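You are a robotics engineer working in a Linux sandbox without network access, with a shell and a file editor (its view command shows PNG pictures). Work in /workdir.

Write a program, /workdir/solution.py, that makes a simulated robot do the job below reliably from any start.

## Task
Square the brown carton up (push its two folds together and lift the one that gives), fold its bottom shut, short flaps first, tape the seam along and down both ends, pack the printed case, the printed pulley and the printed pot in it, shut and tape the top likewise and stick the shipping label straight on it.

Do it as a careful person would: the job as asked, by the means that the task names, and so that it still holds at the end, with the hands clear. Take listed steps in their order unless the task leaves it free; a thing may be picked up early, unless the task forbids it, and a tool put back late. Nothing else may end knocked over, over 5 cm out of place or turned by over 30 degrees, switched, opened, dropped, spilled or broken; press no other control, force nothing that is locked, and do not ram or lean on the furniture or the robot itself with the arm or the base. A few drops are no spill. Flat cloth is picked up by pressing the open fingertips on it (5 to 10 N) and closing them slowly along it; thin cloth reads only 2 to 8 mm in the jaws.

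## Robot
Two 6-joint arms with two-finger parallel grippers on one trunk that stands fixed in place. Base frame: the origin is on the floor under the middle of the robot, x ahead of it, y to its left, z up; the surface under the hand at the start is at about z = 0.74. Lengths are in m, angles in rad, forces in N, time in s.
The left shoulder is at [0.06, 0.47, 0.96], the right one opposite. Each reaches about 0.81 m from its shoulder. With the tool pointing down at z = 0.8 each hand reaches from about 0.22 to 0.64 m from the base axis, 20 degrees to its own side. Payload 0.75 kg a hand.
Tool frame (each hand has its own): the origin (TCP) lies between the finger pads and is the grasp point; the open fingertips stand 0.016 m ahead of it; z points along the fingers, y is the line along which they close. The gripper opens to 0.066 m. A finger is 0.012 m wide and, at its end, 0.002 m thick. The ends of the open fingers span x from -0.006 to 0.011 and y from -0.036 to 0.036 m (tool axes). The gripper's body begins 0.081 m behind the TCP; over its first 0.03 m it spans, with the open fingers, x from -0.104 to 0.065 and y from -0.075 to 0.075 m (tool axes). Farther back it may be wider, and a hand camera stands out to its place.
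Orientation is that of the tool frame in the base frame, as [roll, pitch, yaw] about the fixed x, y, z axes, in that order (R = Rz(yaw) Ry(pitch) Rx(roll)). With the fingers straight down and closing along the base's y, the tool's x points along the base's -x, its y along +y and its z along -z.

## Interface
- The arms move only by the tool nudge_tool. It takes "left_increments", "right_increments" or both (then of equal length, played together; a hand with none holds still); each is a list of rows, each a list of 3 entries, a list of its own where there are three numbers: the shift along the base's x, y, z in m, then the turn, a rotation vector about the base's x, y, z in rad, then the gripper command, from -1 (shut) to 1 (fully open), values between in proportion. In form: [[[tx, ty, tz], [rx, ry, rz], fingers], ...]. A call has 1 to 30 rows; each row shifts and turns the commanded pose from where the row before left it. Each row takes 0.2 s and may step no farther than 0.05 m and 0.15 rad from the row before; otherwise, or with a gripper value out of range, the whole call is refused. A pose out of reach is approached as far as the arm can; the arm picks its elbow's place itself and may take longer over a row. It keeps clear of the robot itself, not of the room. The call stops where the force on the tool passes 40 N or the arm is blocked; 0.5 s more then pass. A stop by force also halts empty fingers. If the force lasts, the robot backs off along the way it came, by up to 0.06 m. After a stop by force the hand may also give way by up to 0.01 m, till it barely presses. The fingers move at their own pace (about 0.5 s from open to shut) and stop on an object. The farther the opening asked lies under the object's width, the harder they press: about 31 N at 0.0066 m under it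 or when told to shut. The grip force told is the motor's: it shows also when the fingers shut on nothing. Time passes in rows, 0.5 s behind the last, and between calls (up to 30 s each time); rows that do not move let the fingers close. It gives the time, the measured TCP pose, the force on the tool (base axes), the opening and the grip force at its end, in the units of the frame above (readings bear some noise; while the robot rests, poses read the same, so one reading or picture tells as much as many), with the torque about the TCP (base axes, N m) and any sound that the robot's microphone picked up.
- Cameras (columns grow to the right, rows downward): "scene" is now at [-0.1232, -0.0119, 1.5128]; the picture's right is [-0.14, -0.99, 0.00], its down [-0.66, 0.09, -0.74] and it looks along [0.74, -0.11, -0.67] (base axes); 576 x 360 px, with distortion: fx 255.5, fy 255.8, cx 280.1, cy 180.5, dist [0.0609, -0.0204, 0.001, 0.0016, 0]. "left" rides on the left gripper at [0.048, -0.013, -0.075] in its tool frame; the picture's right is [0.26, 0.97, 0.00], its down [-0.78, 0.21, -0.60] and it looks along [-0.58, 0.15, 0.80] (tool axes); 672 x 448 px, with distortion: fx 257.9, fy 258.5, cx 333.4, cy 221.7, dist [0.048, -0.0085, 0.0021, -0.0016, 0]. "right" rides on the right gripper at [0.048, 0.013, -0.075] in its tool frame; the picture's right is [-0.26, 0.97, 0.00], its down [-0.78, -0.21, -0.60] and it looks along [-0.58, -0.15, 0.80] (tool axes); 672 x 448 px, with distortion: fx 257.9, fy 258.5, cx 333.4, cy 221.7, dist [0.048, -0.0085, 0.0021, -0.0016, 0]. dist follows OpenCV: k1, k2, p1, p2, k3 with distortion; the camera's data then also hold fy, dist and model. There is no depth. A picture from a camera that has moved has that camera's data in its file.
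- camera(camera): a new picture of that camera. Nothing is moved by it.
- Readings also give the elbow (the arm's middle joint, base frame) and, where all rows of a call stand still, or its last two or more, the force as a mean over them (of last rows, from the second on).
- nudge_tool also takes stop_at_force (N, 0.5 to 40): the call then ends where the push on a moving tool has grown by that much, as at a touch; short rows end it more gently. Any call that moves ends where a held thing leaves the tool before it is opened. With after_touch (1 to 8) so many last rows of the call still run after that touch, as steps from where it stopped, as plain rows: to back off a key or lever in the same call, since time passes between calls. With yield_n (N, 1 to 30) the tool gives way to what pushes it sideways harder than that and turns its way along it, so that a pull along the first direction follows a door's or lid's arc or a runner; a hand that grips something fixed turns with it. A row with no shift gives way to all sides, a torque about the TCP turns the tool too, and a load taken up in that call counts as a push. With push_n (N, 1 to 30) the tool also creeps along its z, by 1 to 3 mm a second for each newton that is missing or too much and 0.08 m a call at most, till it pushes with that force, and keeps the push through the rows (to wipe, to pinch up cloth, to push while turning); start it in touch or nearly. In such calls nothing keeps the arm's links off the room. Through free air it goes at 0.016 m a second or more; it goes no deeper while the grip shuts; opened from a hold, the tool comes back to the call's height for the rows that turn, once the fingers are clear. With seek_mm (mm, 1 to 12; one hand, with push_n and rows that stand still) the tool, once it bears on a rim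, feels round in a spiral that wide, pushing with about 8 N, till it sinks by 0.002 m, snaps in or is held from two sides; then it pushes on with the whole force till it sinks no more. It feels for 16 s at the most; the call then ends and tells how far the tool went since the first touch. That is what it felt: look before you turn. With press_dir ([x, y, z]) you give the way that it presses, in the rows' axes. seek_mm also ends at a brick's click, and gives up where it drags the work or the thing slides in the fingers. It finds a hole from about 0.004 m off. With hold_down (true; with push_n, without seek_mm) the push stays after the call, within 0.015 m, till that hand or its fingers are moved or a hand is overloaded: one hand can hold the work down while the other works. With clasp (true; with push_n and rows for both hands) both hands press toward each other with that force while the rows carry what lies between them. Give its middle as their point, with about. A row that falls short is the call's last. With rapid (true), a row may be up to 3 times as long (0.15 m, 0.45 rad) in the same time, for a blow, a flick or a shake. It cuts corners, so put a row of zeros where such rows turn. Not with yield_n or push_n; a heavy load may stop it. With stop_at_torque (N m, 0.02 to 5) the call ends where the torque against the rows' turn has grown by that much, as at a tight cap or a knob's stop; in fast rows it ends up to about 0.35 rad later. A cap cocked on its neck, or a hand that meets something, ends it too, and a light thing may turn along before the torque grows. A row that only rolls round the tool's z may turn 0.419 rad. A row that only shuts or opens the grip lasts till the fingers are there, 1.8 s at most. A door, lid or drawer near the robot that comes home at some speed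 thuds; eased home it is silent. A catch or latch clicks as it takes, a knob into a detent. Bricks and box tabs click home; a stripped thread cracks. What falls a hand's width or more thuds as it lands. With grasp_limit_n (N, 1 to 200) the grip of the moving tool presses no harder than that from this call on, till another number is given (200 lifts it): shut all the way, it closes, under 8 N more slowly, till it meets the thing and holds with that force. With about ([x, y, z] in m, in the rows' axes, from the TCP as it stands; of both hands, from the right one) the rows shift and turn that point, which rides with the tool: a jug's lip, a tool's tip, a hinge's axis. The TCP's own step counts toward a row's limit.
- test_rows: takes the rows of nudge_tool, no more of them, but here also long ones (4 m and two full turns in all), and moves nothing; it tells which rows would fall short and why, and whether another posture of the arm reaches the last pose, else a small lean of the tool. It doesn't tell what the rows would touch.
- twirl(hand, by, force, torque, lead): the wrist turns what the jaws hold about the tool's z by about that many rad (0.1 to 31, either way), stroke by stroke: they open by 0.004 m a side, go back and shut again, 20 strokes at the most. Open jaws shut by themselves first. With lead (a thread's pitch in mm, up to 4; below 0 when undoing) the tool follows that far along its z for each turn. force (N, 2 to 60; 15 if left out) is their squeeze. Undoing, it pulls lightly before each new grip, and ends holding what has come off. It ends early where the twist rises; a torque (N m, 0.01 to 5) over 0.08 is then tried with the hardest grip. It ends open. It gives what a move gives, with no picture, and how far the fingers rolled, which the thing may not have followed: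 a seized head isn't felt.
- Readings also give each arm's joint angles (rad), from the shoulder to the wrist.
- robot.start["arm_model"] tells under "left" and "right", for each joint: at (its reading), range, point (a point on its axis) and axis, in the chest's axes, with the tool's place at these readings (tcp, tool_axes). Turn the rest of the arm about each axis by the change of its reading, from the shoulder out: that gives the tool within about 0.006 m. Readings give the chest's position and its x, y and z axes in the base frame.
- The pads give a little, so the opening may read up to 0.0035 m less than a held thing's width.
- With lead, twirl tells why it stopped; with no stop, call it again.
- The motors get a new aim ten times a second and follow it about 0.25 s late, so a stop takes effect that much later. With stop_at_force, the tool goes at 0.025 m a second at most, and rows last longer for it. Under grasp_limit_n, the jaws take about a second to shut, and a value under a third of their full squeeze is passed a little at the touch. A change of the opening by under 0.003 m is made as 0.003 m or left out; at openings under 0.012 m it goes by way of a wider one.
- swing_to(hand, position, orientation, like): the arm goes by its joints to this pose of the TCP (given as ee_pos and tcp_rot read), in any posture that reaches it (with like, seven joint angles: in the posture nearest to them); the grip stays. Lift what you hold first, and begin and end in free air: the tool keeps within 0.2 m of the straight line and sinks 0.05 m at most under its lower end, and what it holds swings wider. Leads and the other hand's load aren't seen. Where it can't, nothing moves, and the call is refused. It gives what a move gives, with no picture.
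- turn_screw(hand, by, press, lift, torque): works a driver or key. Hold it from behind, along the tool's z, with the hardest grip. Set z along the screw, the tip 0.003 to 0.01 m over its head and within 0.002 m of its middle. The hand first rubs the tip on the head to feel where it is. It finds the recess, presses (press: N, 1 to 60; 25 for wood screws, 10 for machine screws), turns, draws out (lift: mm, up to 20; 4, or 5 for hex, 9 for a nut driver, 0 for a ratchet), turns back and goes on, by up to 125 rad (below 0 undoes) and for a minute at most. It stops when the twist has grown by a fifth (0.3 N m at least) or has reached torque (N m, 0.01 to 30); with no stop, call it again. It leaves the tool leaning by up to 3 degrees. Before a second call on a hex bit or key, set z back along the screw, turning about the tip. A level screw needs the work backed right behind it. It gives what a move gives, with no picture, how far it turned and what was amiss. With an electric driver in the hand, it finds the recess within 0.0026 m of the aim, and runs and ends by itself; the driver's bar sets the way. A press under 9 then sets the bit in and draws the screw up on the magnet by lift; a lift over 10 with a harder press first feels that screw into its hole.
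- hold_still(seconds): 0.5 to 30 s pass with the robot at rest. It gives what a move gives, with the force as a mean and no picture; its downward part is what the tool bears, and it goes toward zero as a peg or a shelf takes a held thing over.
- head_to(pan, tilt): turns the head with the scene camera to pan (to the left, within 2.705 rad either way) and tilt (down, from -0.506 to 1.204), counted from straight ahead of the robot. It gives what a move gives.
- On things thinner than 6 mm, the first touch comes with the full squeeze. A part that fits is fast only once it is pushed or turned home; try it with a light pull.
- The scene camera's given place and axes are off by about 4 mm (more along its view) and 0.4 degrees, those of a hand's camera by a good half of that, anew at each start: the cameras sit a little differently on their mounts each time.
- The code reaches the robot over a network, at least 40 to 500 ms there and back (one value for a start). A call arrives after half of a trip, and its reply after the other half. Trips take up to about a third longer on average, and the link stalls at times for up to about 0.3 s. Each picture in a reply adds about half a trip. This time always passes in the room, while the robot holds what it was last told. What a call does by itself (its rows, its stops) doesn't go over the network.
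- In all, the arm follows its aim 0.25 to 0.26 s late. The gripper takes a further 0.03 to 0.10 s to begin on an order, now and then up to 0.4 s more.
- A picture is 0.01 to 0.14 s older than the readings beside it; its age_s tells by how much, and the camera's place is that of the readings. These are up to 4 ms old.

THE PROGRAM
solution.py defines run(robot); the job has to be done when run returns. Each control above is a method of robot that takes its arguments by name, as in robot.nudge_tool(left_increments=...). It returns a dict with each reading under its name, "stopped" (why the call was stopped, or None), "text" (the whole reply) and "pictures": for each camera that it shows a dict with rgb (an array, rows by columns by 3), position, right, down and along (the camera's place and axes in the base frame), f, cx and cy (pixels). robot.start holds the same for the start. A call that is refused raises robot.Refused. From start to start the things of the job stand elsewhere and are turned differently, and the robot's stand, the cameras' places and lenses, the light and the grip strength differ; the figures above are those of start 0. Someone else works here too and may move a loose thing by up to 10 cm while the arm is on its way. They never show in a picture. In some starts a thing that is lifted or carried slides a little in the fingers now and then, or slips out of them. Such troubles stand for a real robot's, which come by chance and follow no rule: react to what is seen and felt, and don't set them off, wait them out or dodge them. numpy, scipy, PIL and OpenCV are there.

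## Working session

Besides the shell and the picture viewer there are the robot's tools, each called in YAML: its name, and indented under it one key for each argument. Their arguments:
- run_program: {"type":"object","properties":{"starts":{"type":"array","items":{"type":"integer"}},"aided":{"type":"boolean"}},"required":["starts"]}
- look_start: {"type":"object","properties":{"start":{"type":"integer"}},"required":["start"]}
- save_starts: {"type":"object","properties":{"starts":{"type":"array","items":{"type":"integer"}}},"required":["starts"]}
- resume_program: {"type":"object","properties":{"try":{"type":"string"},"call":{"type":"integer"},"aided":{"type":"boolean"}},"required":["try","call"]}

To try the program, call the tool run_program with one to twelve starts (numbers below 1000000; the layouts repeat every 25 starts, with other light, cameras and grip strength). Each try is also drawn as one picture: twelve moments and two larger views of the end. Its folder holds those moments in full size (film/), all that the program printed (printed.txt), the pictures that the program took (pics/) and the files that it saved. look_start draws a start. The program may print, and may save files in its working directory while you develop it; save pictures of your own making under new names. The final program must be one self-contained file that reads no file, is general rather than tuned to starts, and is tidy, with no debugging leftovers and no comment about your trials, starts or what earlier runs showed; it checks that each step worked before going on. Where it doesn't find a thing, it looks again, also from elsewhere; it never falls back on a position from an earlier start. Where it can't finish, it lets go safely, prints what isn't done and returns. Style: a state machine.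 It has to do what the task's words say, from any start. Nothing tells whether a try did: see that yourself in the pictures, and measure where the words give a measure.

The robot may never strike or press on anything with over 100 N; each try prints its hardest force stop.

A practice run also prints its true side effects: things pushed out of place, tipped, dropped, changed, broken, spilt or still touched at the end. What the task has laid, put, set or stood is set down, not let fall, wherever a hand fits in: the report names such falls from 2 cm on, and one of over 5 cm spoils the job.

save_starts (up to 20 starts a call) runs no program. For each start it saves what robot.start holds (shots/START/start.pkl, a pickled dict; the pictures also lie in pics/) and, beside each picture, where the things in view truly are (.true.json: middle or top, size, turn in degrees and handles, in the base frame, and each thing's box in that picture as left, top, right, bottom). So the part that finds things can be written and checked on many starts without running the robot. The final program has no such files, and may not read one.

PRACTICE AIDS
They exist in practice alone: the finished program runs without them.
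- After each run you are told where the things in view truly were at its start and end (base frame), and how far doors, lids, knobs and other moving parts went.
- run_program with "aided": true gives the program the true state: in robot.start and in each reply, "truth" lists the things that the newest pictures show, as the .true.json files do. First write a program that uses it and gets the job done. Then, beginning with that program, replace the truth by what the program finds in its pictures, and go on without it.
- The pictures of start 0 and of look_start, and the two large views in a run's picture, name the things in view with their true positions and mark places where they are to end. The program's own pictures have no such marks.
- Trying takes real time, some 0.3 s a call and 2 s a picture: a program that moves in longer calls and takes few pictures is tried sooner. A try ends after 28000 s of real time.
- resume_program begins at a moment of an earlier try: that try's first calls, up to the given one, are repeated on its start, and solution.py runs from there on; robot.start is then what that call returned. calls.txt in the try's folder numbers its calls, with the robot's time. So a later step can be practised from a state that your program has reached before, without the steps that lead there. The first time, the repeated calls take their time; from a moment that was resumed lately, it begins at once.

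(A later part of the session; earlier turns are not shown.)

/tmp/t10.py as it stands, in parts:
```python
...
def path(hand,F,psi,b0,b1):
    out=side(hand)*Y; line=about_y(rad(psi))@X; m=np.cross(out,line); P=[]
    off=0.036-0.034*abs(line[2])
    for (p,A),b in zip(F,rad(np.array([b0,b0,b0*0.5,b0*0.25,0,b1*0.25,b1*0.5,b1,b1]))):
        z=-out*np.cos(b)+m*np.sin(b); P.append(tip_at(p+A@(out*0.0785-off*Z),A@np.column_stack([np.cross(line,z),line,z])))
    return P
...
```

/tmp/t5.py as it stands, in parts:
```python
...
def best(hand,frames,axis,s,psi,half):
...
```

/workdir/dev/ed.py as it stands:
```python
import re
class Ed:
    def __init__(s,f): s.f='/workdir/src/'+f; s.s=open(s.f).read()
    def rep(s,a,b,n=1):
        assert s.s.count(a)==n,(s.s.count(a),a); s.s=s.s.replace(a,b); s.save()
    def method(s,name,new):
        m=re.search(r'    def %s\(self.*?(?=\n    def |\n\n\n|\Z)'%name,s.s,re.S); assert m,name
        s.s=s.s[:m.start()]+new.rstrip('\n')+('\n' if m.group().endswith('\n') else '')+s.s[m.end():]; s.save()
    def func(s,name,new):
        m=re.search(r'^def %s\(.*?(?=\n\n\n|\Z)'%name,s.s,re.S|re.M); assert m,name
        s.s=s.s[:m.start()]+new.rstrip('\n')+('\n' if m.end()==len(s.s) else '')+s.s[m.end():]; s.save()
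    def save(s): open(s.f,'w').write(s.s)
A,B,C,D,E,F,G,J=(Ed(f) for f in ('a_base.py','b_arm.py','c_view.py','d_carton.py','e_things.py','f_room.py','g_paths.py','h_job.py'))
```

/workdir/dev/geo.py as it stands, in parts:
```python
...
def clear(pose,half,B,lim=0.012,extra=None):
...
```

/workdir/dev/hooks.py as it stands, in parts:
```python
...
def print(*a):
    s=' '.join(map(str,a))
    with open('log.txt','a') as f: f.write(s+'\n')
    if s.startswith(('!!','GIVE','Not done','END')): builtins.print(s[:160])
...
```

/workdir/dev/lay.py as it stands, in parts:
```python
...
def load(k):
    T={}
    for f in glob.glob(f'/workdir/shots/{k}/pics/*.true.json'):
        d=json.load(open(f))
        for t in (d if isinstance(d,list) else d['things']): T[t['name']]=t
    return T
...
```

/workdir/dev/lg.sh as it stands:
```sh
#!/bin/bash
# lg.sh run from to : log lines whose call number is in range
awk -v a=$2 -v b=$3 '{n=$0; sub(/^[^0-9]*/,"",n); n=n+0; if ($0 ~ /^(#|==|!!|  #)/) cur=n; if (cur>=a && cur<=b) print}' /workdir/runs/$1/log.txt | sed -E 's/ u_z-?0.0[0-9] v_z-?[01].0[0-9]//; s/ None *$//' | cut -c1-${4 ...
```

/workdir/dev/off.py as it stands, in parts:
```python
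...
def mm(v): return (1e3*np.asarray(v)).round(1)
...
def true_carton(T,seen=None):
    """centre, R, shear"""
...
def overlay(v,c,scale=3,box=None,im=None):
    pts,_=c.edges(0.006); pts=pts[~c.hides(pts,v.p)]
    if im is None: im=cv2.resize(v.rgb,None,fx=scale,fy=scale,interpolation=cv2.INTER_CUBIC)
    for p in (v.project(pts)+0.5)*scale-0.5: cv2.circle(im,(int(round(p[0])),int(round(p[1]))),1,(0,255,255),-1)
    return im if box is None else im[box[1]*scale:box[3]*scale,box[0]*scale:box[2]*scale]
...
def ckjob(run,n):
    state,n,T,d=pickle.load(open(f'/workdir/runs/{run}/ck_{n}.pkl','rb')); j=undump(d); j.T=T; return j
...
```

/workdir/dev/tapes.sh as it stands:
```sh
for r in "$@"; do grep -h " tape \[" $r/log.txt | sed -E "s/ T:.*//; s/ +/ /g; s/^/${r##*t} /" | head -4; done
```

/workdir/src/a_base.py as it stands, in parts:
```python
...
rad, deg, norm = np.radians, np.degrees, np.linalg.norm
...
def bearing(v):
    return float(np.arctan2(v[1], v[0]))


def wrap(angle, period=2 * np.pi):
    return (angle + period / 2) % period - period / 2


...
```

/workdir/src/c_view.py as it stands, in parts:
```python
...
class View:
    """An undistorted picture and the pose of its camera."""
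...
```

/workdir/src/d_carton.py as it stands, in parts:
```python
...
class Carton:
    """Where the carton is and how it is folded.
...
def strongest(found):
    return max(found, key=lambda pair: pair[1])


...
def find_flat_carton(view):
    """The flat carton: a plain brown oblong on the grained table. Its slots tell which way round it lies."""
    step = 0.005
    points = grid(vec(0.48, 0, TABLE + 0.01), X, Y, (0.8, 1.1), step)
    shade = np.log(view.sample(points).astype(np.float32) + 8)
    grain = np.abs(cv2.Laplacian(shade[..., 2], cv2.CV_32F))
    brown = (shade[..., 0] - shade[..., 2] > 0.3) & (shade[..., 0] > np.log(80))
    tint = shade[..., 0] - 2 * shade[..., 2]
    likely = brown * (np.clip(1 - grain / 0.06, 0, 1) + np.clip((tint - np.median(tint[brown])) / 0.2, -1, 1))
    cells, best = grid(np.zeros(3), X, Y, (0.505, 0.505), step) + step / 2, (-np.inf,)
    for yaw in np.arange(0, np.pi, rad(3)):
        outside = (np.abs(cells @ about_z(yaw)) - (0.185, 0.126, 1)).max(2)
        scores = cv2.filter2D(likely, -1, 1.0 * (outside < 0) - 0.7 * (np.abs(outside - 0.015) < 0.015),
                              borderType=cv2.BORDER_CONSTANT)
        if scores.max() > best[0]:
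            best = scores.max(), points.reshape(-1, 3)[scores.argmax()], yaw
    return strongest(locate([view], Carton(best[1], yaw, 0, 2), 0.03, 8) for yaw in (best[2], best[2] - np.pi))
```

run_program:
  starts: [90,55,68,44,45,46,47,48]
  aided: true

```text
start 90: the program ran to its end; ended at 244 s after 135 calls; force stops 1, the hardest at 54 N; side effects: none; picture: runs/136_start90/film.png
truly, at the start (base frame, m): brown carton middle [0.497, -0.025, 0.742], turned -89.0 degrees; printed case middle [0.69, 0.215, 0.763], turned 67.0 degrees; brown carton inside top [0.453, -0.026, 0.818], turned -89.0 degrees; printed pulley middle [0.607, 0.261, 0.764], turned 61.0 degrees; printed pot middle [0.524, 0.308, 0.769], turned 61.0 degrees; shipping label middle [0.704, -0.215, 0.815], turned -90.0 degrees; brown carton back bottom flap middle [0.41, -0.176, 0.751], turned to 0.0 degrees (shut 90.0, open 0.0); brown carton front bottom flap middle [0.408, -0.026, 0.742], turned to 0.0 degrees (shut 90.0, open 0.0); brown carton left bottom flap middle [0.412, 0.009, 0.748], turned to 0.0 degrees (shut 90.0, open 0.0); brown carton back wall middle [0.499, -0.175, 0.751], turned to 178.0 degrees (shut 90.0, open 0.0); brown carton left wall middle [0.497, 0.01, 0.748], turned to 2.0 degrees (shut 90.0, open 0.0); parts board middle [0.607, 0.261, 0.744], turned 61.0 degrees; brown carton back top flap middle [0.588, -0.174, 0.751], turned to 0.0 degrees (shut 90.0, open 0.0); brown carton front top flap middle [0.586, -0.024, 0.742], turned to 0.0 degrees (shut 90.0, open 0.0); brown carton left top flap middle [0.582, 0.011, 0.748], turned to 0.0 degrees (shut 90.0, open 0.0); red tape gun middle [0.545, -0.374, 0.769], turned 0.0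 degrees
truly, at the end (base frame, m): brown carton middle [0.438, -0.141, 0.742], turned -26.0 degrees; printed case middle [0.69, 0.215, 0.763], turned 67.0 degrees; printed pulley middle [0.607, 0.261, 0.764], turned 61.0 degrees; printed pot middle [0.524, 0.308, 0.769], turned 61.0 degrees; shipping label middle [0.704, -0.215, 0.815], turned -90.0 degrees; brown carton back bottom flap middle [0.423, -0.231, 0.884], turned to 13.9 degrees (shut 90.0, open 0.0); brown carton back wall middle [0.461, -0.152, 0.893], turned to 99.8 degrees (shut 90.0, open 0.0); brown carton right bottom flap middle [0.513, -0.272, 0.817], turned to 0.0 degrees (shut 90.0, open 0.0); brown carton left bottom flap middle [0.309, -0.172, 0.819], turned to -5.1 degrees (shut 90.0, open 0.0)
truly, parts that move: brown carton back bottom flap turns from 90 (shut) to 0 (open) degrees: 0 at the start, -6.2 to 13.9 on the way, 13.9 at the end; brown carton front bottom flap turns from 90 (shut) to 0 (open) degrees: 0 at the start, 0 to 1.1 on the way, 1.1 at the end; brown carton left bottom flap turns from 90 (shut) to 0 (open) degrees: 0 at the start, -5.1 to 0 on the way, -5.1 at the end; brown carton back wall turns from 90 (shut) to 0 (open) degrees: 178 at the start, 45 to 178 on the way, 99.8 at the end; brown carton left wall turns from 90 (shut) to 0 (open) degrees: 2 at the start, 2 to 135 on the way, 80.2 at the end; brown carton back top flap turns from 90 (shut) to 0 (open) degrees: 0 at the start, 0 to 0.2 on the way, 0.2 at the end; brown carton front top flap turns from 90 (shut) to 0 (open) degrees: 0 at the start, 0 to 8.1 on the way, 0.5 at the end; brown carton left top flap turns from 90 (shut) to 0 (open) degrees: 0 at the start, 0 to 1.1 on the way, 1.1 at the end
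!! FAILED 35 place_flat an arm was stopped: stopped in row 4 (right hand): the force on the tool passed its limit at 54 N (the readings are from after the stop)
!! FAILED 96 stand_up an arm was stopped: stopped in row 3 (left hand): the held thing left the tool; the commanded pose is now the measured one
!! FAILED 108 place_flat there is no place for the carton within reach
!! FAILED 117 place_flat there is no place for the carton within reach
!! FAILED 126 place_flat there is no place for the carton within reach
!! FAILED 135 place_flat there is no place for the carton within reach
GIVE UP recover
END None

start 55: the program ran to its end; ended at 1136 s after 689 calls; force stops 1, the hardest at 40 N; side effects: none; picture: runs/136_start55/film.png
truly, at the start (base frame, m): brown carton middle [0.377, 0.071, 0.742], turned -113.0 degrees; printed case middle [0.564, 0.457, 0.763], turned 137.0 degrees; brown carton inside top [0.335, 0.088, 0.818], turned -113.0 degrees; printed pulley middle [0.493, 0.394, 0.764], turned 131.0 degrees; printed pot middle [0.422, 0.331, 0.769], turned 131.0 degrees; shipping label middle [0.565, -0.132, 0.815], turned -97.0 degrees; brown carton back bottom flap middle [0.237, -0.033, 0.751], turned to 0.0 degrees (shut 90.0, open 0.0); brown carton back wall middle [0.318, -0.067, 0.751], turned to 178.0 degrees (shut 90.0, open 0.0); brown carton front bottom flap middle [0.295, 0.105, 0.742], turned to 0.0 degrees (shut 90.0, open 0.0); parts board middle [0.493, 0.394, 0.744], turned 131.0 degrees; brown carton left bottom flap middle [0.312, 0.136, 0.748], turned to 0.0 degrees (shut 90.0, open 0.0); brown carton left wall middle [0.39, 0.103, 0.748], turned to 2.0 degrees (shut 90.0, open 0.0); brown carton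 back top flap middle [0.4, -0.102, 0.751], turned to 0.0 degrees (shut 90.0, open 0.0); brown carton front top flap middle [0.458, 0.036, 0.742], turned to 0.0 degrees (shut 90.0, open 0.0); brown carton left top flap middle [0.468, 0.07, 0.748], turned to 0.0 degrees (shut 90.0, open 0.0); label feeder middle [0.591, -0.135, 0.777], turned -97.0 degrees
truly, at the end (base frame, m): brown carton middle [0.416, -0.021, 0.792], turned 162.0 degrees; shipping label middle [0.414, 0.026, 0.845], turned -113.0 degrees; red tape gun middle [0.458, -0.336, 0.769], turned 29.0 degrees
truly, parts that move: brown carton back bottom flap turns from 90 (shut) to 0 (open) degrees: 0 at the start, -6.4 to 90.4 on the way, 90.1 at the end; brown carton back wall turns from 90 (shut) to 0 (open) degrees: 178 at the start, 45 to 178 on the way, 92.5 at the end; brown carton front bottom flap turns from 90 (shut) to 0 (open) degrees: 0 at the start, -3.2 to 90.5 on the way, 90.1 at the end; brown carton left bottom flap turns from 90 (shut) to 0 (open) degrees: 0 at the start, 0 to 172 on the way, 89.8 at the end; brown carton left wall turns from 90 (shut) to 0 (open) degrees: 2 at the start, 2 to 135 on the way, 87.5 at the end; brown carton back top flap turns from 90 (shut) to 0 (open) degrees: 0 at the start, -0.5 to 90.5 on the way, 90.3 at the end; brown carton front top flap turns from 90 (shut) to 0 (open) degrees: 0 at the start, -1.3 to 90.4 on the way, 90.3 at the end; brown carton left top flap turns from 90 (shut) to 0 (open) degrees: 0 at the start, 0 to 172 on the way, 94.2 at the end
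END None

start 68: the program ran to its end; ended at 911 s after 535 calls; force stops 0; side effects: none; picture: runs/136_start68/film.png
truly, at the start (base frame, m): brown carton middle [0.473, 0.034, 0.742], turned -98.0 degrees; printed case middle [0.451, 0.347, 0.763], turned -51.0 degrees; brown carton inside top [0.429, 0.041, 0.818], turned -98.0 degrees; printed pulley middle [0.53, 0.398, 0.764], turned -57.0 degrees; printed pot middle [0.61, 0.45, 0.769], turned -57.0 degrees; shipping label middle [0.616, -0.19, 0.815], turned -104.0 degrees; brown carton back bottom flap middle [0.363, -0.101, 0.751], turned to 0.0 degrees (shut 90.0, open 0.0); brown carton back wall middle [0.451, -0.114, 0.751], turned to 178.0 degrees (shut 90.0, open 0.0); brown carton front bottom flap middle [0.385, 0.047, 0.742], turned to 0.0 degrees (shut 90.0, open 0.0); brown carton left bottom flap middle [0.394, 0.081, 0.748], turned to 0.0 degrees (shut 90.0, open 0.0); parts board middle [0.53, 0.398, 0.744], turned -57.0 degrees; brown carton left wall middle [0.478, 0.069, 0.748], turned to 2.0 degrees (shut 90.0, open 0.0); brown carton back top flap middle [0.539, -0.127, 0.751], turned to 0.0 degrees (shut 90.0, open 0.0); brown carton front top flap middle [0.561, 0.022, 0.742], turned to 0.0 degrees (shut 90.0, open 0.0); brown carton left top flap middle [0.562, 0.057, 0.748], turned to 0.0 degrees (shut 90.0, open 0.0); label feeder middle [0.641, -0.196, 0.777], turned -104.0 degrees
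truly, at the end (base frame, m): brown carton middle [0.374, -0.043, 0.792], turned 152.0 degrees; shipping label middle [0.375, 0.008, 0.845], turned -120.0 degrees; red tape gun middle [0.472, -0.378, 0.769], turned -12.0 degrees
truly, parts that move: brown carton back bottom flap turns from 90 (shut) to 0 (open) degrees: 0 at the start, -7.9 to 90.4 on the way, 90.1 at the end; brown carton back wall turns from 90 (shut) to 0 (open) degrees: 178 at the start, 45 to 178 on the way, 92.4 at the end; brown carton front bottom flap turns from 90 (shut) to 0 (open) degrees: 0 at the start, -3.5 to 90.6 on the way, 90 at the end; brown carton left bottom flap turns from 90 (shut) to 0 (open) degrees: 0 at the start, -1.5 to 172 on the way, 89.9 at the end; brown carton left wall turns from 90 (shut) to 0 (open) degrees: 2 at the start, 2 to 135 on the way, 87.6 at the end; brown carton back top flap turns from 90 (shut) to 0 (open) degrees: 0 at the start, -0.1 to 90.4 on the way, 90.3 at the end; brown carton front top flap turns from 90 (shut) to 0 (open) degrees: 0 at the start, -0.7 to 90.5 on the way, 90.4 at the end; brown carton left top flap turns from 90 (shut) to 0 (open) degrees: 0 at the start, 0 to 172 on the way, 93.1 at the end
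END None

start 44: the program ran to its end; ended at 980 s after 543 calls; force stops 0; side effects: none; picture: runs/136_start44/film.png
truly, at the start (base frame, m): brown carton middle [0.418, 0.105, 0.742], turned -94.0 degrees; printed case middle [0.49, 0.423, 0.763], turned -115.0 degrees; brown carton inside top [0.374, 0.108, 0.818], turned -94.0 degrees; printed pulley middle [0.571, 0.374, 0.764], turned -121.0 degrees; printed pot middle [0.652, 0.325, 0.769], turned -121.0 degrees; shipping label middle [0.667, -0.184, 0.815], turned -108.0 degrees; brown carton back bottom flap middle [0.32, -0.039, 0.751], turned to 0.0 degrees (shut 90.0, open 0.0); brown carton left bottom flap middle [0.335, 0.145, 0.748], turned to 0.0 degrees (shut 90.0, open 0.0); brown carton left wall middle [0.42, 0.14, 0.748], turned to 2.0 degrees (shut 90.0, open 0.0); brown carton back wall middle [0.409, -0.044, 0.751], turned to 178.0 degrees (shut 90.0, open 0.0); brown carton front bottom flap middle [0.329, 0.111, 0.742], turned to 0.0 degrees (shut 90.0, open 0.0); brown carton left top flap middle [0.505, 0.135, 0.748], turned to 0.0 degrees (shut 90.0, open 0.0); parts board middle [0.571, 0.374, 0.744], turned -121.0 degrees; brown carton back top flap middle [0.498, -0.05, 0.751], turned to 0.0 degrees (shut 90.0, open 0.0); brown carton front top flap middle [0.507, 0.1, 0.742], turned to 0.0 degrees (shut 90.0, open 0.0); red tape gun middle [0.441, -0.27, 0.769], turned 3.0 degrees
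truly, at the end (base frame, m): brown carton middle [0.425, -0.048, 0.792], turned 161.0 degrees; shipping label middle [0.427, 0.001, 0.845], turned -108.0 degrees
truly, parts that move: brown carton back bottom flap turns from 90 (shut) to 0 (open) degrees: 0 at the start, -6.1 to 90.5 on the way, 90.1 at the end; brown carton left bottom flap turns from 90 (shut) to 0 (open) degrees: 0 at the start, 0 to 172 on the way, 89.9 at the end; brown carton left wall turns from 90 (shut) to 0 (open) degrees: 2 at the start, 2 to 135 on the way, 88.3 at the end; brown carton back wall turns from 90 (shut) to 0 (open) degrees: 178 at the start, 45 to 178 on the way, 91.7 at the end; brown carton front bottom flap turns from 90 (shut) to 0 (open) degrees: 0 at the start, -1.9 to 90.8 on the way, 90 at the end; brown carton left top flap turns from 90 (shut) to 0 (open) degrees: 0 at the start, 0 to 172 on the way, 93 at the end; brown carton back top flap turns from 90 (shut) to 0 (open) degrees: 0 at the start, -0.2 to 90.6 on the way, 90.3 at the end; brown carton front top flap turns from 90 (shut) to 0 (open) degrees: 0 at the start, -1.4 to 90.4 on the way, 90.4 at the end
END None

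start 45: the program ran to its end; ended at 976 s after 517 calls; force stops 0; side effects: none; picture: runs/136_start45/film.png
truly, at the start (base frame, m): brown carton middle [0.434, -0.011, 0.742], turned -108.0 degrees; printed case middle [0.376, 0.247, 0.763], turned -36.0 degrees; brown carton inside top [0.392, 0.003, 0.818], turned -108.0 degrees; printed pulley middle [0.439, 0.318, 0.764], turned -42.0 degrees; printed pot middle [0.502, 0.389, 0.769], turned -42.0 degrees; shipping label middle [0.613, -0.272, 0.815], turned -68.0 degrees; parts board middle [0.439, 0.318, 0.744], turned -42.0 degrees; brown carton back bottom flap middle [0.304, -0.126, 0.751], turned to 0.0 degrees (shut 90.0, open 0.0); brown carton front bottom flap middle [0.35, 0.017, 0.742], turned to 0.0 degrees (shut 90.0, open 0.0); brown carton back wall middle [0.388, -0.153, 0.751], turned to 178.0 degrees (shut 90.0, open 0.0); brown carton left bottom flap middle [0.364, 0.049, 0.748], turned to 0.0 degrees (shut 90.0, open 0.0); brown carton left wall middle [0.445, 0.023, 0.748], turned to 2.0 degrees (shut 90.0, open 0.0); brown carton back top flap middle [0.473, -0.181, 0.751], turned to 0.0 degrees (shut 90.0, open 0.0); brown carton front top flap middle [0.519, -0.038, 0.742], turned to 0.0 degrees (shut 90.0, open 0.0); brown carton left top flap middle [0.526, -0.003, 0.748], turned to 0.0 degrees (shut 90.0, open 0.0)
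truly, at the end (base frame, m): brown carton middle [0.391, -0.138, 0.792], turned 151.0 degrees; shipping label middle [0.401, -0.086, 0.845], turned -117.0 degrees; red tape gun middle [0.443, -0.441, 0.769], turned 11.0 degrees
truly, parts that move: brown carton back bottom flap turns from 90 (shut) to 0 (open) degrees: 0 at the start, -7.8 to 90.6 on the way, 90.1 at the end; brown carton front bottom flap turns from 90 (shut) to 0 (open) degrees: 0 at the start, -2.4 to 90.8 on the way, 90.2 at the end; brown carton back wall turns from 90 (shut) to 0 (open) degrees: 178 at the start, 45 to 178 on the way, 91.8 at the end; brown carton left bottom flap turns from 90 (shut) to 0 (open) degrees: 0 at the start, 0 to 172 on the way, 89.9 at the end; brown carton left wall turns from 90 (shut) to 0 (open) degrees: 2 at the start, 2 to 135 on the way, 88.2 at the end; brown carton back top flap turns from 90 (shut) to 0 (open) degrees: 0 at the start, -0.8 to 90.5 on the way, 90.3 at the end; brown carton front top flap turns from 90 (shut) to 0 (open) degrees: 0 at the start, -1.5 to 90.5 on the way, 90.5 at the end; brown carton left top flap turns from 90 (shut) to 0 (open) degrees: 0 at the start, 0 to 172 on the way, 94.6 at the end
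END None

start 46: the program ran to its end; ended at 853 s after 553 calls; force stops 0; side effects: none; picture: runs/136_start46/film.png
truly, at the start (base frame, m): brown carton middle [0.435, -0.027, 0.742], turned -93.0 degrees; printed case middle [0.563, 0.261, 0.763], turned 80.0 degrees; brown carton inside top [0.39, -0.024, 0.818], turned -93.0 degrees; printed pulley middle [0.472, 0.287, 0.764], turned 74.0 degrees; printed pot middle [0.381, 0.314, 0.769], turned 74.0 degrees; shipping label middle [0.612, -0.233, 0.815], turned -101.0 degrees; brown carton back bottom flap middle [0.337, -0.171, 0.751], turned to 0.0 degrees (shut 90.0, open 0.0); brown carton back wall middle [0.426, -0.176, 0.751], turned to 178.0 degrees (shut 90.0, open 0.0); brown carton front bottom flap middle [0.346, -0.021, 0.742], turned to 0.0 degrees (shut 90.0, open 0.0); brown carton left bottom flap middle [0.352, 0.014, 0.748], turned to 0.0 degrees (shut 90.0, open 0.0); brown carton left wall middle [0.437, 0.009, 0.748], turned to 2.0 degrees (shut 90.0, open 0.0); brown carton back top flap middle [0.515, -0.182, 0.751], turned to 0.0 degrees (shut 90.0, open 0.0); parts board middle [0.472, 0.287, 0.744], turned 74.0 degrees; brown carton front top flap middle [0.524, -0.032, 0.742], turned to 0.0 degrees (shut 90.0, open 0.0); brown carton left top flap middle [0.522, 0.003, 0.748], turned to 0.0 degrees (shut 90.0, open 0.0); label feeder middle [0.638, -0.238, 0.777], turned -101.0 degrees
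truly, at the end (base frame, m): brown carton middle [0.377, -0.159, 0.792], turned 152.0 degrees; shipping label middle [0.382, -0.112, 0.845], turned -119.0 degrees; red tape gun middle [0.442, -0.456, 0.769], turned -13.0 degrees
truly, parts that move: brown carton back bottom flap turns from 90 (shut) to 0 (open) degrees: 0 at the start, -7.5 to 90.4 on the way, 90.1 at the end; brown carton back wall turns from 90 (shut) to 0 (open) degrees: 178 at the start, 45 to 178 on the way, 92.5 at the end; brown carton front bottom flap turns from 90 (shut) to 0 (open) degrees: 0 at the start, -4.1 to 90.4 on the way, 90 at the end; brown carton left bottom flap turns from 90 (shut) to 0 (open) degrees: 0 at the start, 0 to 172 on the way, 89.8 at the end; brown carton left wall turns from 90 (shut) to 0 (open) degrees: 2 at the start, 2 to 135 on the way, 87.5 at the end; brown carton back top flap turns from 90 (shut) to 0 (open) degrees: 0 at the start, 0 to 90.5 on the way, 90.3 at the end; brown carton front top flap turns from 90 (shut) to 0 (open) degrees: 0 at the start, -1.5 to 90.4 on the way, 90.4 at the end; brown carton left top flap turns from 90 (shut) to 0 (open) degrees: 0 at the start, 0 to 172 on the way, 93.7 at the end
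END None

start 47: the program ran to its end; ended at 1147 s after 705 calls; force stops 0; side effects: none; picture: runs/136_start47/film.png
truly, at the start (base frame, m): brown carton middle [0.471, -0.026, 0.742], turned -113.0 degrees; printed case middle [0.397, 0.406, 0.763], turned -140.0 degrees; brown carton inside top [0.43, -0.009, 0.818], turned -113.0 degrees; printed pulley middle [0.451, 0.328, 0.764], turned -146.0 degrees; printed pot middle [0.504, 0.25, 0.769], turned -146.0 degrees; shipping label middle [0.619, -0.264, 0.815], turned -89.0 degrees; parts board middle [0.451, 0.328, 0.744], turned -146.0 degrees; brown carton back bottom flap middle [0.331, -0.13, 0.751], turned to 0.0 degrees (shut 90.0, open 0.0); brown carton front bottom flap middle [0.389, 0.008, 0.742], turned to 0.0 degrees (shut 90.0, open 0.0); brown carton left bottom flap middle [0.407, 0.039, 0.748], turned to 0.0 degrees (shut 90.0, open 0.0); brown carton back wall middle [0.413, -0.165, 0.751], turned to 178.0 degrees (shut 90.0, open 0.0); brown carton left wall middle [0.485, 0.006, 0.748], turned to 2.0 degrees (shut 90.0, open 0.0); brown carton back top flap middle [0.495, -0.199, 0.751], turned to 0.0 degrees (shut 90.0, open 0.0); brown carton front top flap middle [0.553, -0.061, 0.742], turned to 0.0 degrees (shut 90.0, open 0.0); brown carton left top flap middle [0.563, -0.027, 0.748], turned to 0.0 degrees (shut 90.0, open 0.0)
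truly, at the end (base frame, m): brown carton middle [0.39, -0.14, 0.792], turned 145.0 degrees; shipping label middle [0.406, -0.089, 0.845], turned -125.0 degrees; red tape gun middle [0.469, -0.431, 0.769], turned -9.0 degrees
truly, parts that move: brown carton back bottom flap turns from 90 (shut) to 0 (open) degrees: 0 at the start, -7.1 to 90.5 on the way, 90.1 at the end; brown carton front bottom flap turns from 90 (shut) to 0 (open) degrees: 0 at the start, -3.5 to 90.5 on the way, 90 at the end; brown carton left bottom flap turns from 90 (shut) to 0 (open) degrees: 0 at the start, 0 to 172 on the way, 89.7 at the end; brown carton back wall turns from 90 (shut) to 0 (open) degrees: 178 at the start, 45 to 178 on the way, 92.3 at the end; brown carton left wall turns from 90 (shut) to 0 (open) degrees: 2 at the start, 2 to 135 on the way, 87.7 at the end; brown carton back top flap turns from 90 (shut) to 0 (open) degrees: 0 at the start, -1 to 90.4 on the way, 90.2 at the end; brown carton front top flap turns from 90 (shut) to 0 (open) degrees: 0 at the start, -1.7 to 90.4 on the way, 89.9 at the end; brown carton left top flap turns from 90 (shut) to 0 (open) degrees: 0 at the start, 0 to 172 on the way, 90.9 at the end
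!! FAILED 390 take_gun an arm was stopped: stopped in row 4 (right hand): the held thing left the tool; the commanded pose is now the measured one
END None

start 48: the program ran to its end; ended at 850 s after 542 calls; force stops 0; side effects: none; picture: runs/136_start48/film.png
truly, at the start (base frame, m): brown carton middle [0.428, 0.002, 0.742], turned -84.0 degrees; printed case middle [0.592, 0.214, 0.763], turned -10.0 degrees; brown carton inside top [0.384, -0.003, 0.818], turned -84.0 degrees; printed pulley middle [0.618, 0.305, 0.764], turned -16.0 degrees; printed pot middle [0.644, 0.397, 0.769], turned -16.0 degrees; shipping label middle [0.615, -0.244, 0.815], turned -76.0 degrees; brown carton back bottom flap middle [0.354, -0.156, 0.751], turned to 0.0 degrees (shut 90.0, open 0.0); brown carton left bottom flap middle [0.34, 0.028, 0.748], turned to 0.0 degrees (shut 90.0, open 0.0); brown carton front bottom flap middle [0.34, -0.007, 0.742], turned to 0.0 degrees (shut 90.0, open 0.0); brown carton left wall middle [0.424, 0.036, 0.748], turned to 2.0 degrees (shut 90.0, open 0.0); brown carton back wall middle [0.443, -0.148, 0.751], turned to 178.0 degrees (shut 90.0, open 0.0); brown carton left top flap middle [0.509, 0.045, 0.748], turned to 0.0 degrees (shut 90.0, open 0.0); brown carton front top flap middle [0.516, 0.01, 0.742], turned to 0.0 degrees (shut 90.0, open 0.0); brown carton back top flap middle [0.531, -0.139, 0.751], turned to 0.0 degrees (shut 90.0, open 0.0)
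truly, at the end (base frame, m): brown carton middle [0.35, -0.113, 0.792], turned 149.0 degrees; shipping label middle [0.353, -0.06, 0.845], turned -120.0 degrees; red tape gun middle [0.435, -0.404, 0.769], turned 16.0 degrees
truly, parts that move: brown carton back bottom flap turns from 90 (shut) to 0 (open) degrees: 0 at the start, -7.5 to 90.4 on the way, 90.1 at the end; brown carton left bottom flap turns from 90 (shut) to 0 (open) degrees: 0 at the start, 0 to 172 on the way, 89.9 at the end; brown carton front bottom flap turns from 90 (shut) to 0 (open) degrees: 0 at the start, -1.6 to 90.6 on the way, 90.2 at the end; brown carton left wall turns from 90 (shut) to 0 (open) degrees: 2 at the start, 2 to 135 on the way, 87.4 at the end; brown carton back wall turns from 90 (shut) to 0 (open) degrees: 178 at the start, 45 to 178 on the way, 92.6 at the end; brown carton left top flap turns from 90 (shut) to 0 (open) degrees: 0 at the start, 0 to 172 on the way, 93.1 at the end; brown carton front top flap turns from 90 (shut) to 0 (open) degrees: 0 at the start, -1.5 to 90.4 on the way, 90.4 at the end; brown carton back top flap turns from 90 (shut) to 0 (open) degrees: 0 at the start, -0.6 to 90.4 on the way, 90.2 at the end
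END None
```

```bash
cd /workdir; dev/tapes.sh runs/136_start*; dev/lg.sh 136_start90 20 110 170
```

```text
44 #236 tape [11 12 12 13 12 12] 0.159 0 [17 16 15 13 13 13] 
44 #496 tape [13 11 10 11 10 11] 0.158 0 [15 15 13 13 12 10] 
45 #227 tape [10 10 10 10 11 11] 0.177 21 [17 15 14 13 14 15] 
45 #482 tape [ 9 10 11 11 12 14] 0.176 20 [16 14 14 14 13 12] 
46 #238 tape [16 16 15 15 15 15] 0.151 21 [17 15 15 14 15 14] 
46 #520 tape [11 13 11 10 10 10] 0.167 19 [16 15 14 15 15 15] 
47 #228 tape [15 14 15 14 15 16] 0.161 17 [19 15 16 15 15 14] 
47 #541 tape [-7 -7 -7 -7 -7 -6] 0.163 21 [14 11 10 10 9 8] 
47 #670 tape [15 12 12 13] 0.18 22 [11 9 9 8] 
48 #240 tape [12 12 12 13 14 15] 0.163 22 [15 15 15 14 13 13] 
48 #499 tape [12 10 9 10 9 9] 0.167 22 [13 11 12 11 11 10] 
55 #236 tape [-6 -6 -6 -7 -7 -6] 0.16 21 [16 15 14 14 14 15] 
55 #376 tape [9 9 9 7] 0.158 18 [18 16 16 14] 
55 #642 tape [14 13 10 9 11 9] 0.151 19 [10 11 10 9 8 7] 
68 #240 tape [13 12 16 14 16 15] 0.169 20 [15 13 13 13 13 12] 
68 #490 tape [10 9 9 8 10 13] 0.166 18 [13 13 13 13 12 11] 
#29 survey [946, 384] 0.33 0.202 [-21  -5   0] 
#29 feeder [ 680 -192  815] 1.45
== #29 t=42 place_flat
#29 goal C[410 -40]y-85s2 0.1 1 
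#33 check 0.947  T:[ 498 -100  747] y-89 s2
  #35>> stopped in row 4 (right hand): the force on the tool passed its limit at 54 N (the readings are from after the stop); the commanded pose is now the measured one
!! FAILED 35 place_flat an arm was stopped: stopped in row 4 (right hand): the force on the tool passed its limit at 54 N (the readings are from after the stop); the comm
== #35 t=60 recover
== #44 t=74 take_stock
#45 feeder [ 680 -192  815] 1.49
#46 see C[ 336 -105]y-86s6 0.339 
#46 see C[469 -93]y-85s2 0.534 
== #46 t=74 place_flat
#46 goal C[450 -90]y-89s2 0.1 0.578 
#50 check 0.956  T:[ 498 -100  747] y-89 s2
#55 see C[453 -91]y-88s2 0.569 
== #55 t=102 open_up
#60 check 0.974  T:[482 -97 747] y-92 s2
#64 touch l:lag[-1 -1  3] F[-10   8  10] r:lag[3 0 4] F[-11  -4   9]  T:[482 -97 747] y-92 s2
#65 0.03 r:lag[ 0  0 -1] F[-3  0 -6]  T:[482 -97 747] y-92 s2
#66 0.022 r:lag[ 0 -1 -1] F[-4 -2 -1]  T:[482 -97 747] y-92 s2
#67 0.014 r:lag[ 1 -1  0] F[-9 -3  4]  T:[482 -92 747] y-91 s2
#68 0.008 r:lag[ 1 -2  1] F[-10  -5   4]  T:[496 -86 746] y-87 s2
#69 in l:lag[ 0 -2  4] F[-9  8 10] r:lag[  5 -10   1] F[ -9 -11   4]  T:[496 -86 747] y-87 s2
#70 press l:lag[-1 -1  3] F[-4 13 18] r:lag[ 6 -9  1] F[ -4 -23   4]  T:[497 -85 748] y-87 s2
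#71 given 0.0146 l:lag[ 0 -1  3] F[-4 12 16] r:lag[ 6 -2  9] F[ -3 -16   0]  T:[496 -73 786] y-87 s34
#73 45 l:lag[5 7 0] F[-12  24   5] r:lag[1 2 6] F[ -2 -11   0]  T:[497 -98 797] y-88 s45
#74 65 l:lag[4 5 0] F[ 1 11  6] r:lag[3 1 9] F[ -9 -12   7]  T:[ 497 -112  814] y-88 s66
#75 85 l:lag[3 3 1] F[0 8 7] r:lag[ 1  4 11] F[ -8 -10   8]  T:[ 496 -112  822] y-88 s87
#76 away l:lag[-2  0 -4] F[ 9 -7 -4] r:lag[ 1  5 11] F[-8 -8  9]  T:[ 494 -111  819] y-87 s86
#77 100 r:lag[ 0  6 11] F[-10  -8   8]  T:[493 -92 817] y-87 s101
#78 115 r:lag[-2  8  9] F[-9 -7  7]  T:[492 -72 810] y-87 s117
#79 125 r:lag[-5  7  3] F[-12 -12   1]  T:[488 -66 799] y-87 s132
#80 135 r:lag[ 0 -2 13] F[-15 -19  12]  T:[492 -58 796] y-87 s135
#81 off r:lag[-3  0 -1] F[-1  0 -5]  T:[ 493 -141  818] y-85 s80
#83 see C[ 465 -135]y-82s82 0.561  T:[ 493 -143  818] y-85 s80
== #83 t=149 stand_up
#83 goal C[400 -80]y-25s82  T:[ 493 -143  818] y-85 s80
#89 check 0.986  T:[ 492 -142  818] y-85 s80
#91 0.0039 l:lag[1 0 1] F[-3  5  4]  T:[ 492 -142  818] y-85 s80
#92 lift l:lag[ 0  1 -9] F[ 0 -4 -6]  T:[ 490 -141  852] y-86 s79 u_z0.00 v_z-0.29
#93 lift l:lag[ 0  2 -1] F[-6 16 -3]  T:[ 468 -119  895] y-70 s79 u_z0.02 v_z-0.58
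#94 lift l:lag[ 0  1 -3] F[ 1 -1 -6]  T:[469 -90 883] y-52 s90 u_z0.04 v_z-0.70 B0/0/0/-6
#95 lift l:lag[-2 -3 28] F[  3 -10  12]  T:[479 -38 876] y-38 s124 u_z-0.00 v_z-0.87 B-2/0/0/7 T1/?/8/0
  #96>> heard: thud
  #96>> stopped in row 3 (left hand): the held thing left the tool; the commanded pose is now the measured one
!! FAILED 96 stand_up an arm was stopped: stopped in row 3 (left hand): the held thing left the tool; the commanded pose is now the measured one
== #96 t=174 recover
== #106 t=191 take_stock
#107 feeder [ 680 -192  815] 1.49
#108 see C[ 429 -166]y-89s2 0.255  T:[ 450 -147  818] y-26 s80 B-5/0/?/14
#108 see C[ 581 -142]y-115s2 0.364  T:[ 450 -147  818] y-26 s80 B-5/0/?/14
== #108 t=191 place_flat
!! FAILED 108 place_flat there is no place for the carton within reach
== #108 t=191 recover
```

```bash
cd /workdir; grep -h "survey \[" runs/13[0-6]_start*/log.txt | awk '{printf "%s | ", $0} NR%3==0{print ""}' | sed -E 's/#29 survey //g; s/ +/ /g'; echo; cat > /tmp/v.py <<'EOF'
exec(open('/workdir/dev/off.py').read())
run='/workdir/runs/136_start90/'
fs=sorted(glob.glob(run+'0[0-2]?_[lrs].pkl'))
ims=[]
for f in fs:
    if f.endswith('s.pkl'): continue
    ims.append(cv2.resize(pickle.load(open(f,'rb'))['pic']['rgb'],(336,224),interpolation=cv2.INTER_AREA))
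im=np.vstack([np.hstack(ims[i:i+4]) for i in range(0,16,4)])
cv2.imwrite('/tmp/a.png',im[...,::-1])
EOF
python3 /tmp/v.py
```

```text
[952, 428] 0.485 0.331 [-10 -8 0] | [731, 665] 0.52 0.339 [-5 -7 0] | [895, 659] 0.423 0.333 [-3 3 0] | 
[974, 394] 0.462 0.332 [-6 2 0] | [571, 535] 0.368 0.319 [ 2 -3 0] | [800, 494] 0.431 0.328 [-1 -2 0] | 
[830, 586] 0.503 0.332 [-8 6 0] | [770, 306] 0.468 0.329 [-5 -3 0] | [770, 544] 0.503 0.292 [-2 0 0] | 
[1193, 295] 0.535 0.326 [-8 8 0] | [1315, 933] 0.455 0.321 [-5 4 0] | [1076, 756] 0.502 0.333 [-7 4 0] | 
[961, 335] 0.456 0.324 [ 5 -2 0] | [711, 491] 0.52 0.335 [ 0 -3 0] | [320, 400] 0.471 0.29 [-5 8 0] | 
[1004, 502] 0.441 0.3 [-2 8 0] | [523, 147] 0.436 0.338 [8 2 0] | [1037, 881] 0.499 0.363 [12 4 0] | 
[1153, 771] 0.488 0.348 [ 1 -5 0] | [952, 730] 0.525 0.318 [-14 2 0] | [703, 1033] 0.464 0.332 [ 8 -2 0] | 
[1397, 789] 0.529 0.347 [-3 -5 0] | [556, 416] 0.506 0.337 [-9 -5 0] | [430, 392] 0.465 0.308 [ 5 -3 0] | 
[966, 640] 0.466 0.348 [10 1 0] | [1091, 427] 0.44 0.318 [ 0 -4 0] | [517, 279] 0.452 0.32 [ 5 -5 0] | 
[946, 384] 0.33 0.202 [-21 -5 0] | 
```

View /tmp/a.png

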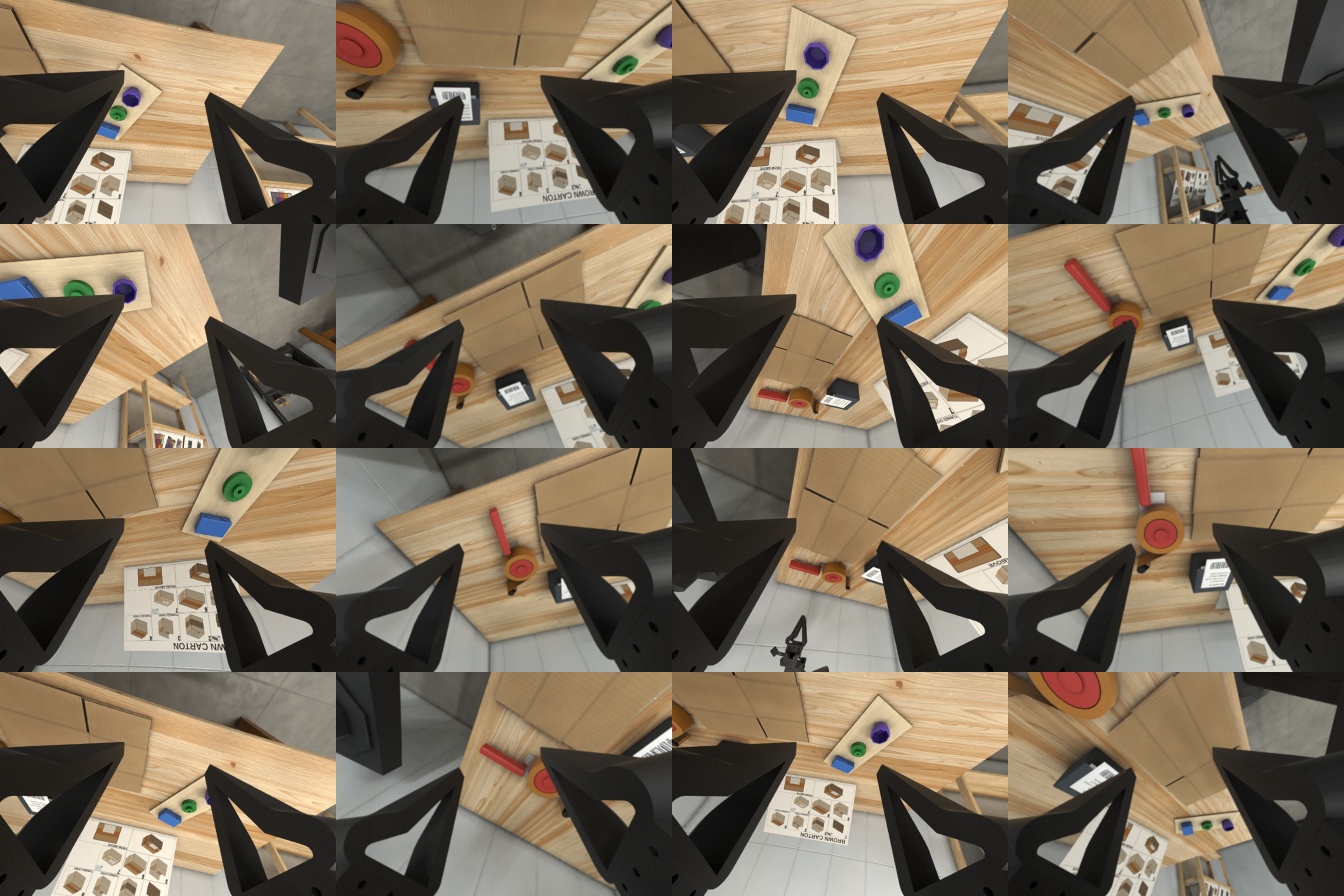

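```bash
cd /workdir; cat > /tmp/v.py <<'EOF'
exec(open('/workdir/dev/off.py').read())
run='/workdir/runs/136_start90/'
j=ckjob('136_start90',29)
v=View(pickle.load(open(run+'029_s.pkl','rb'))['pic'],j.body.gains['scene'])
import inspect
_l=locate
def locate(views,g,*a):
    r=_l(views,g,*a); print('guess',mm(g.centre),deg(g.yaw),'->',mm(r[0].centre),deg(r[0].yaw),r[1]); return r
c,s=find_flat_carton(v)
T=pickle.load(open(run+'029_s.pkl','rb'))['T']; tc,R,th=true_carton(T); t=Carton(tc,bearing(R[:,0]),0,2)
t2,s2=locate([v],t,0.03,8)
cv2.imwrite('/tmp/a.png',np.vstack([overlay(v,c,3,(150,70,430,220)),overlay(v,t2,3,(150,70,430,220))])[...,::-1])
EOF
OMP_NUM_THREADS=1 python3 /tmp/v.py
```

```text
guess [340.  -95.  746.1] 90.00000000000001 -> [ 362.  -101.   746.1] 88.43326177873449 0.2826483701225895
guess [340.  -95.  746.1] -89.99999999999999 -> [360.  -98.  746.1] -88.92231762835402 0.330377562175269
guess [ 498.  -100.5  746.1] -89.48410064927698 -> [490.  -91.5 746.1] -87.96568151214578 0.5223965718530917
```

View /tmp/a.png

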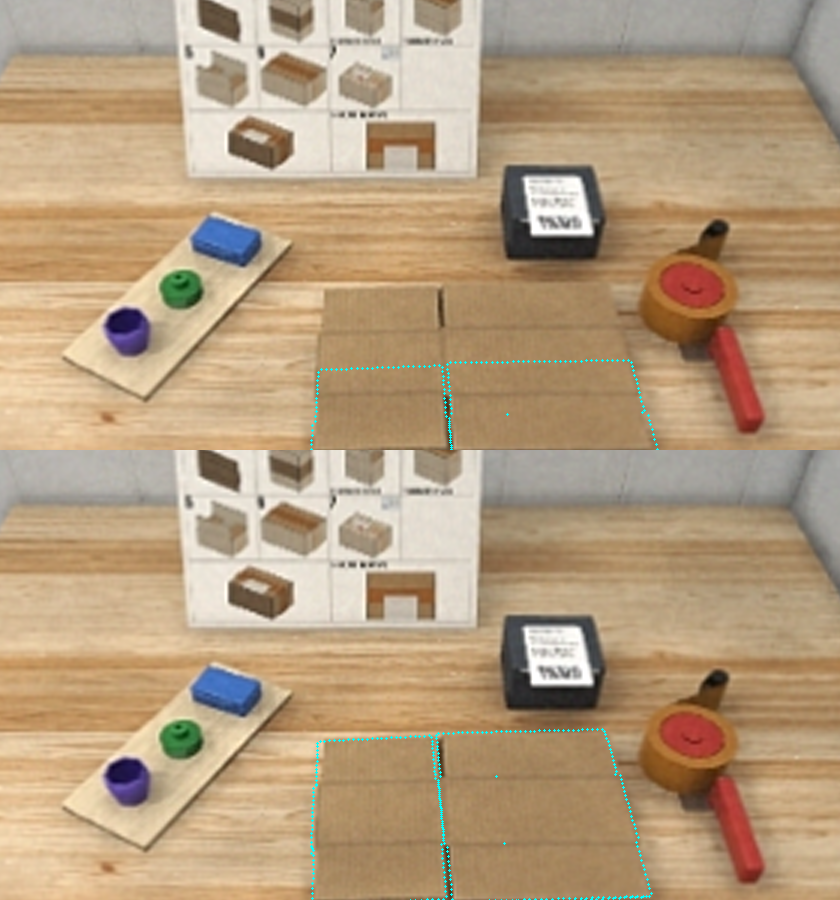

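```bash
cd /workdir; cat > /tmp/e.py <<'EOF'
exec(open('/workdir/dev/ed.py').read())
D.rep('''    return strongest(locate([view], Carton(best[1], yaw, 0, 2), 0.03, 8) for yaw in (best[2], best[2] - np.pi))''',
'''    return strongest(locate([view], Carton(best[1], yaw, 0, 2), reach, swing)
                     for yaw in (best[2], best[2] - np.pi) for reach, swing in ((0.03, 8), (0.22, 25)))''')
EOF
python3 /tmp/e.py; cat > /tmp/v.py <<'EOF'
exec(open('/workdir/dev/off.py').read())
_l=locate; L=[]
def locate(views,g,*a):
    r=_l(views,g,*a); L.append(r); return r
out=[]
for f in sorted(glob.glob('/workdir/runs/1[1-3]?_start*/029_s.pkl'))[::-1][:44]:
    run=f.split('/')[-2]
    if not os.path.exists(f'/workdir/runs/{run}/ck_29.pkl'): continue
    j=ckjob(run,29); d=pickle.load(open(f,'rb')); v=View(d['pic'],j.body.gains['scene'])
    L.clear(); t0=time.time(); c,s=find_flat_carton(v); tc,R,th=true_carton(d['T'])
    ok=lambda c:norm((c.centre-tc)[:2])<0.03 and abs(wrap(c.yaw-bearing(R[:,0])))<0.1
    out.append(f"{run.split('t')[-1]}:{'ok' if ok(c) else 'BAD'} "+'/'.join(('' if ok(x) else 'x')+'%.0f'%(100*y) for x,y in L))
print(' | '.join(out),time.time()-t0)
EOF
OMP_NUM_THREADS=1 timeout 570 python3 /tmp/v.py
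```

```text
90:ok x28/x41/x33/53 | 68:ok x38/x42/45/46 | 55:ok x31/x34/44/44 | 48:ok x38/x44/47/47 | 47:ok x34/x41/47/45 | 46:ok x38/x46/51/51 | 45:ok x38/x44/53/53 | 44:ok x38/x45/46/46 | 65:ok x39/x42/53/53 | 57:ok x40/x41/49/49 | 43:ok x40/x41/50/50 | 42:ok x38/x42/44/44 | 41:ok x33/x32/44/44 | 39:ok x37/x38/47/47 | 38:ok x39/x45/52/52 | 37:ok x34/x40/46/46 | 40:ok x40/x43/50/50 | 36:ok x36/x36/45/44 | 35:ok x39/x41/53/53 | 34:ok x39/x48/50/50 | 33:ok x37/x43/47/x43 | 32:ok x37/x40/50/50 | 31:ok 43/44/x31/x36 | 30:ok x28/x31/37/37 | 29:ok x36/x43/46/46 | 28:ok x33/x38/42/42 | 27:ok x37/x42/52/52 | 25:ok x38/x44/49/x44 | 24:ok x39/x42/50/50 | 23:ok x37/x43/47/46 | 21:ok x36/x46/46/46 | 20:ok x36/x39/47/47 | 19:ok x38/x45/46/x43 | 17:ok x39/x44/47/48 | 22:ok x34/x40/48/48 | 21:ok x36/x46/47/47 | 20:ok x37/x39/46/46 | 19:ok x37/x43/46/46 | 18:ok x36/x41/45/45 | 17:ok x40/x45/50/50 | 16:ok x32/x34/43/43 | 14:ok x36/x39/44/x43 | 13:ok x36/x45/50/50 | 12:ok x33/x38/46/46 1.6173193454742432
```

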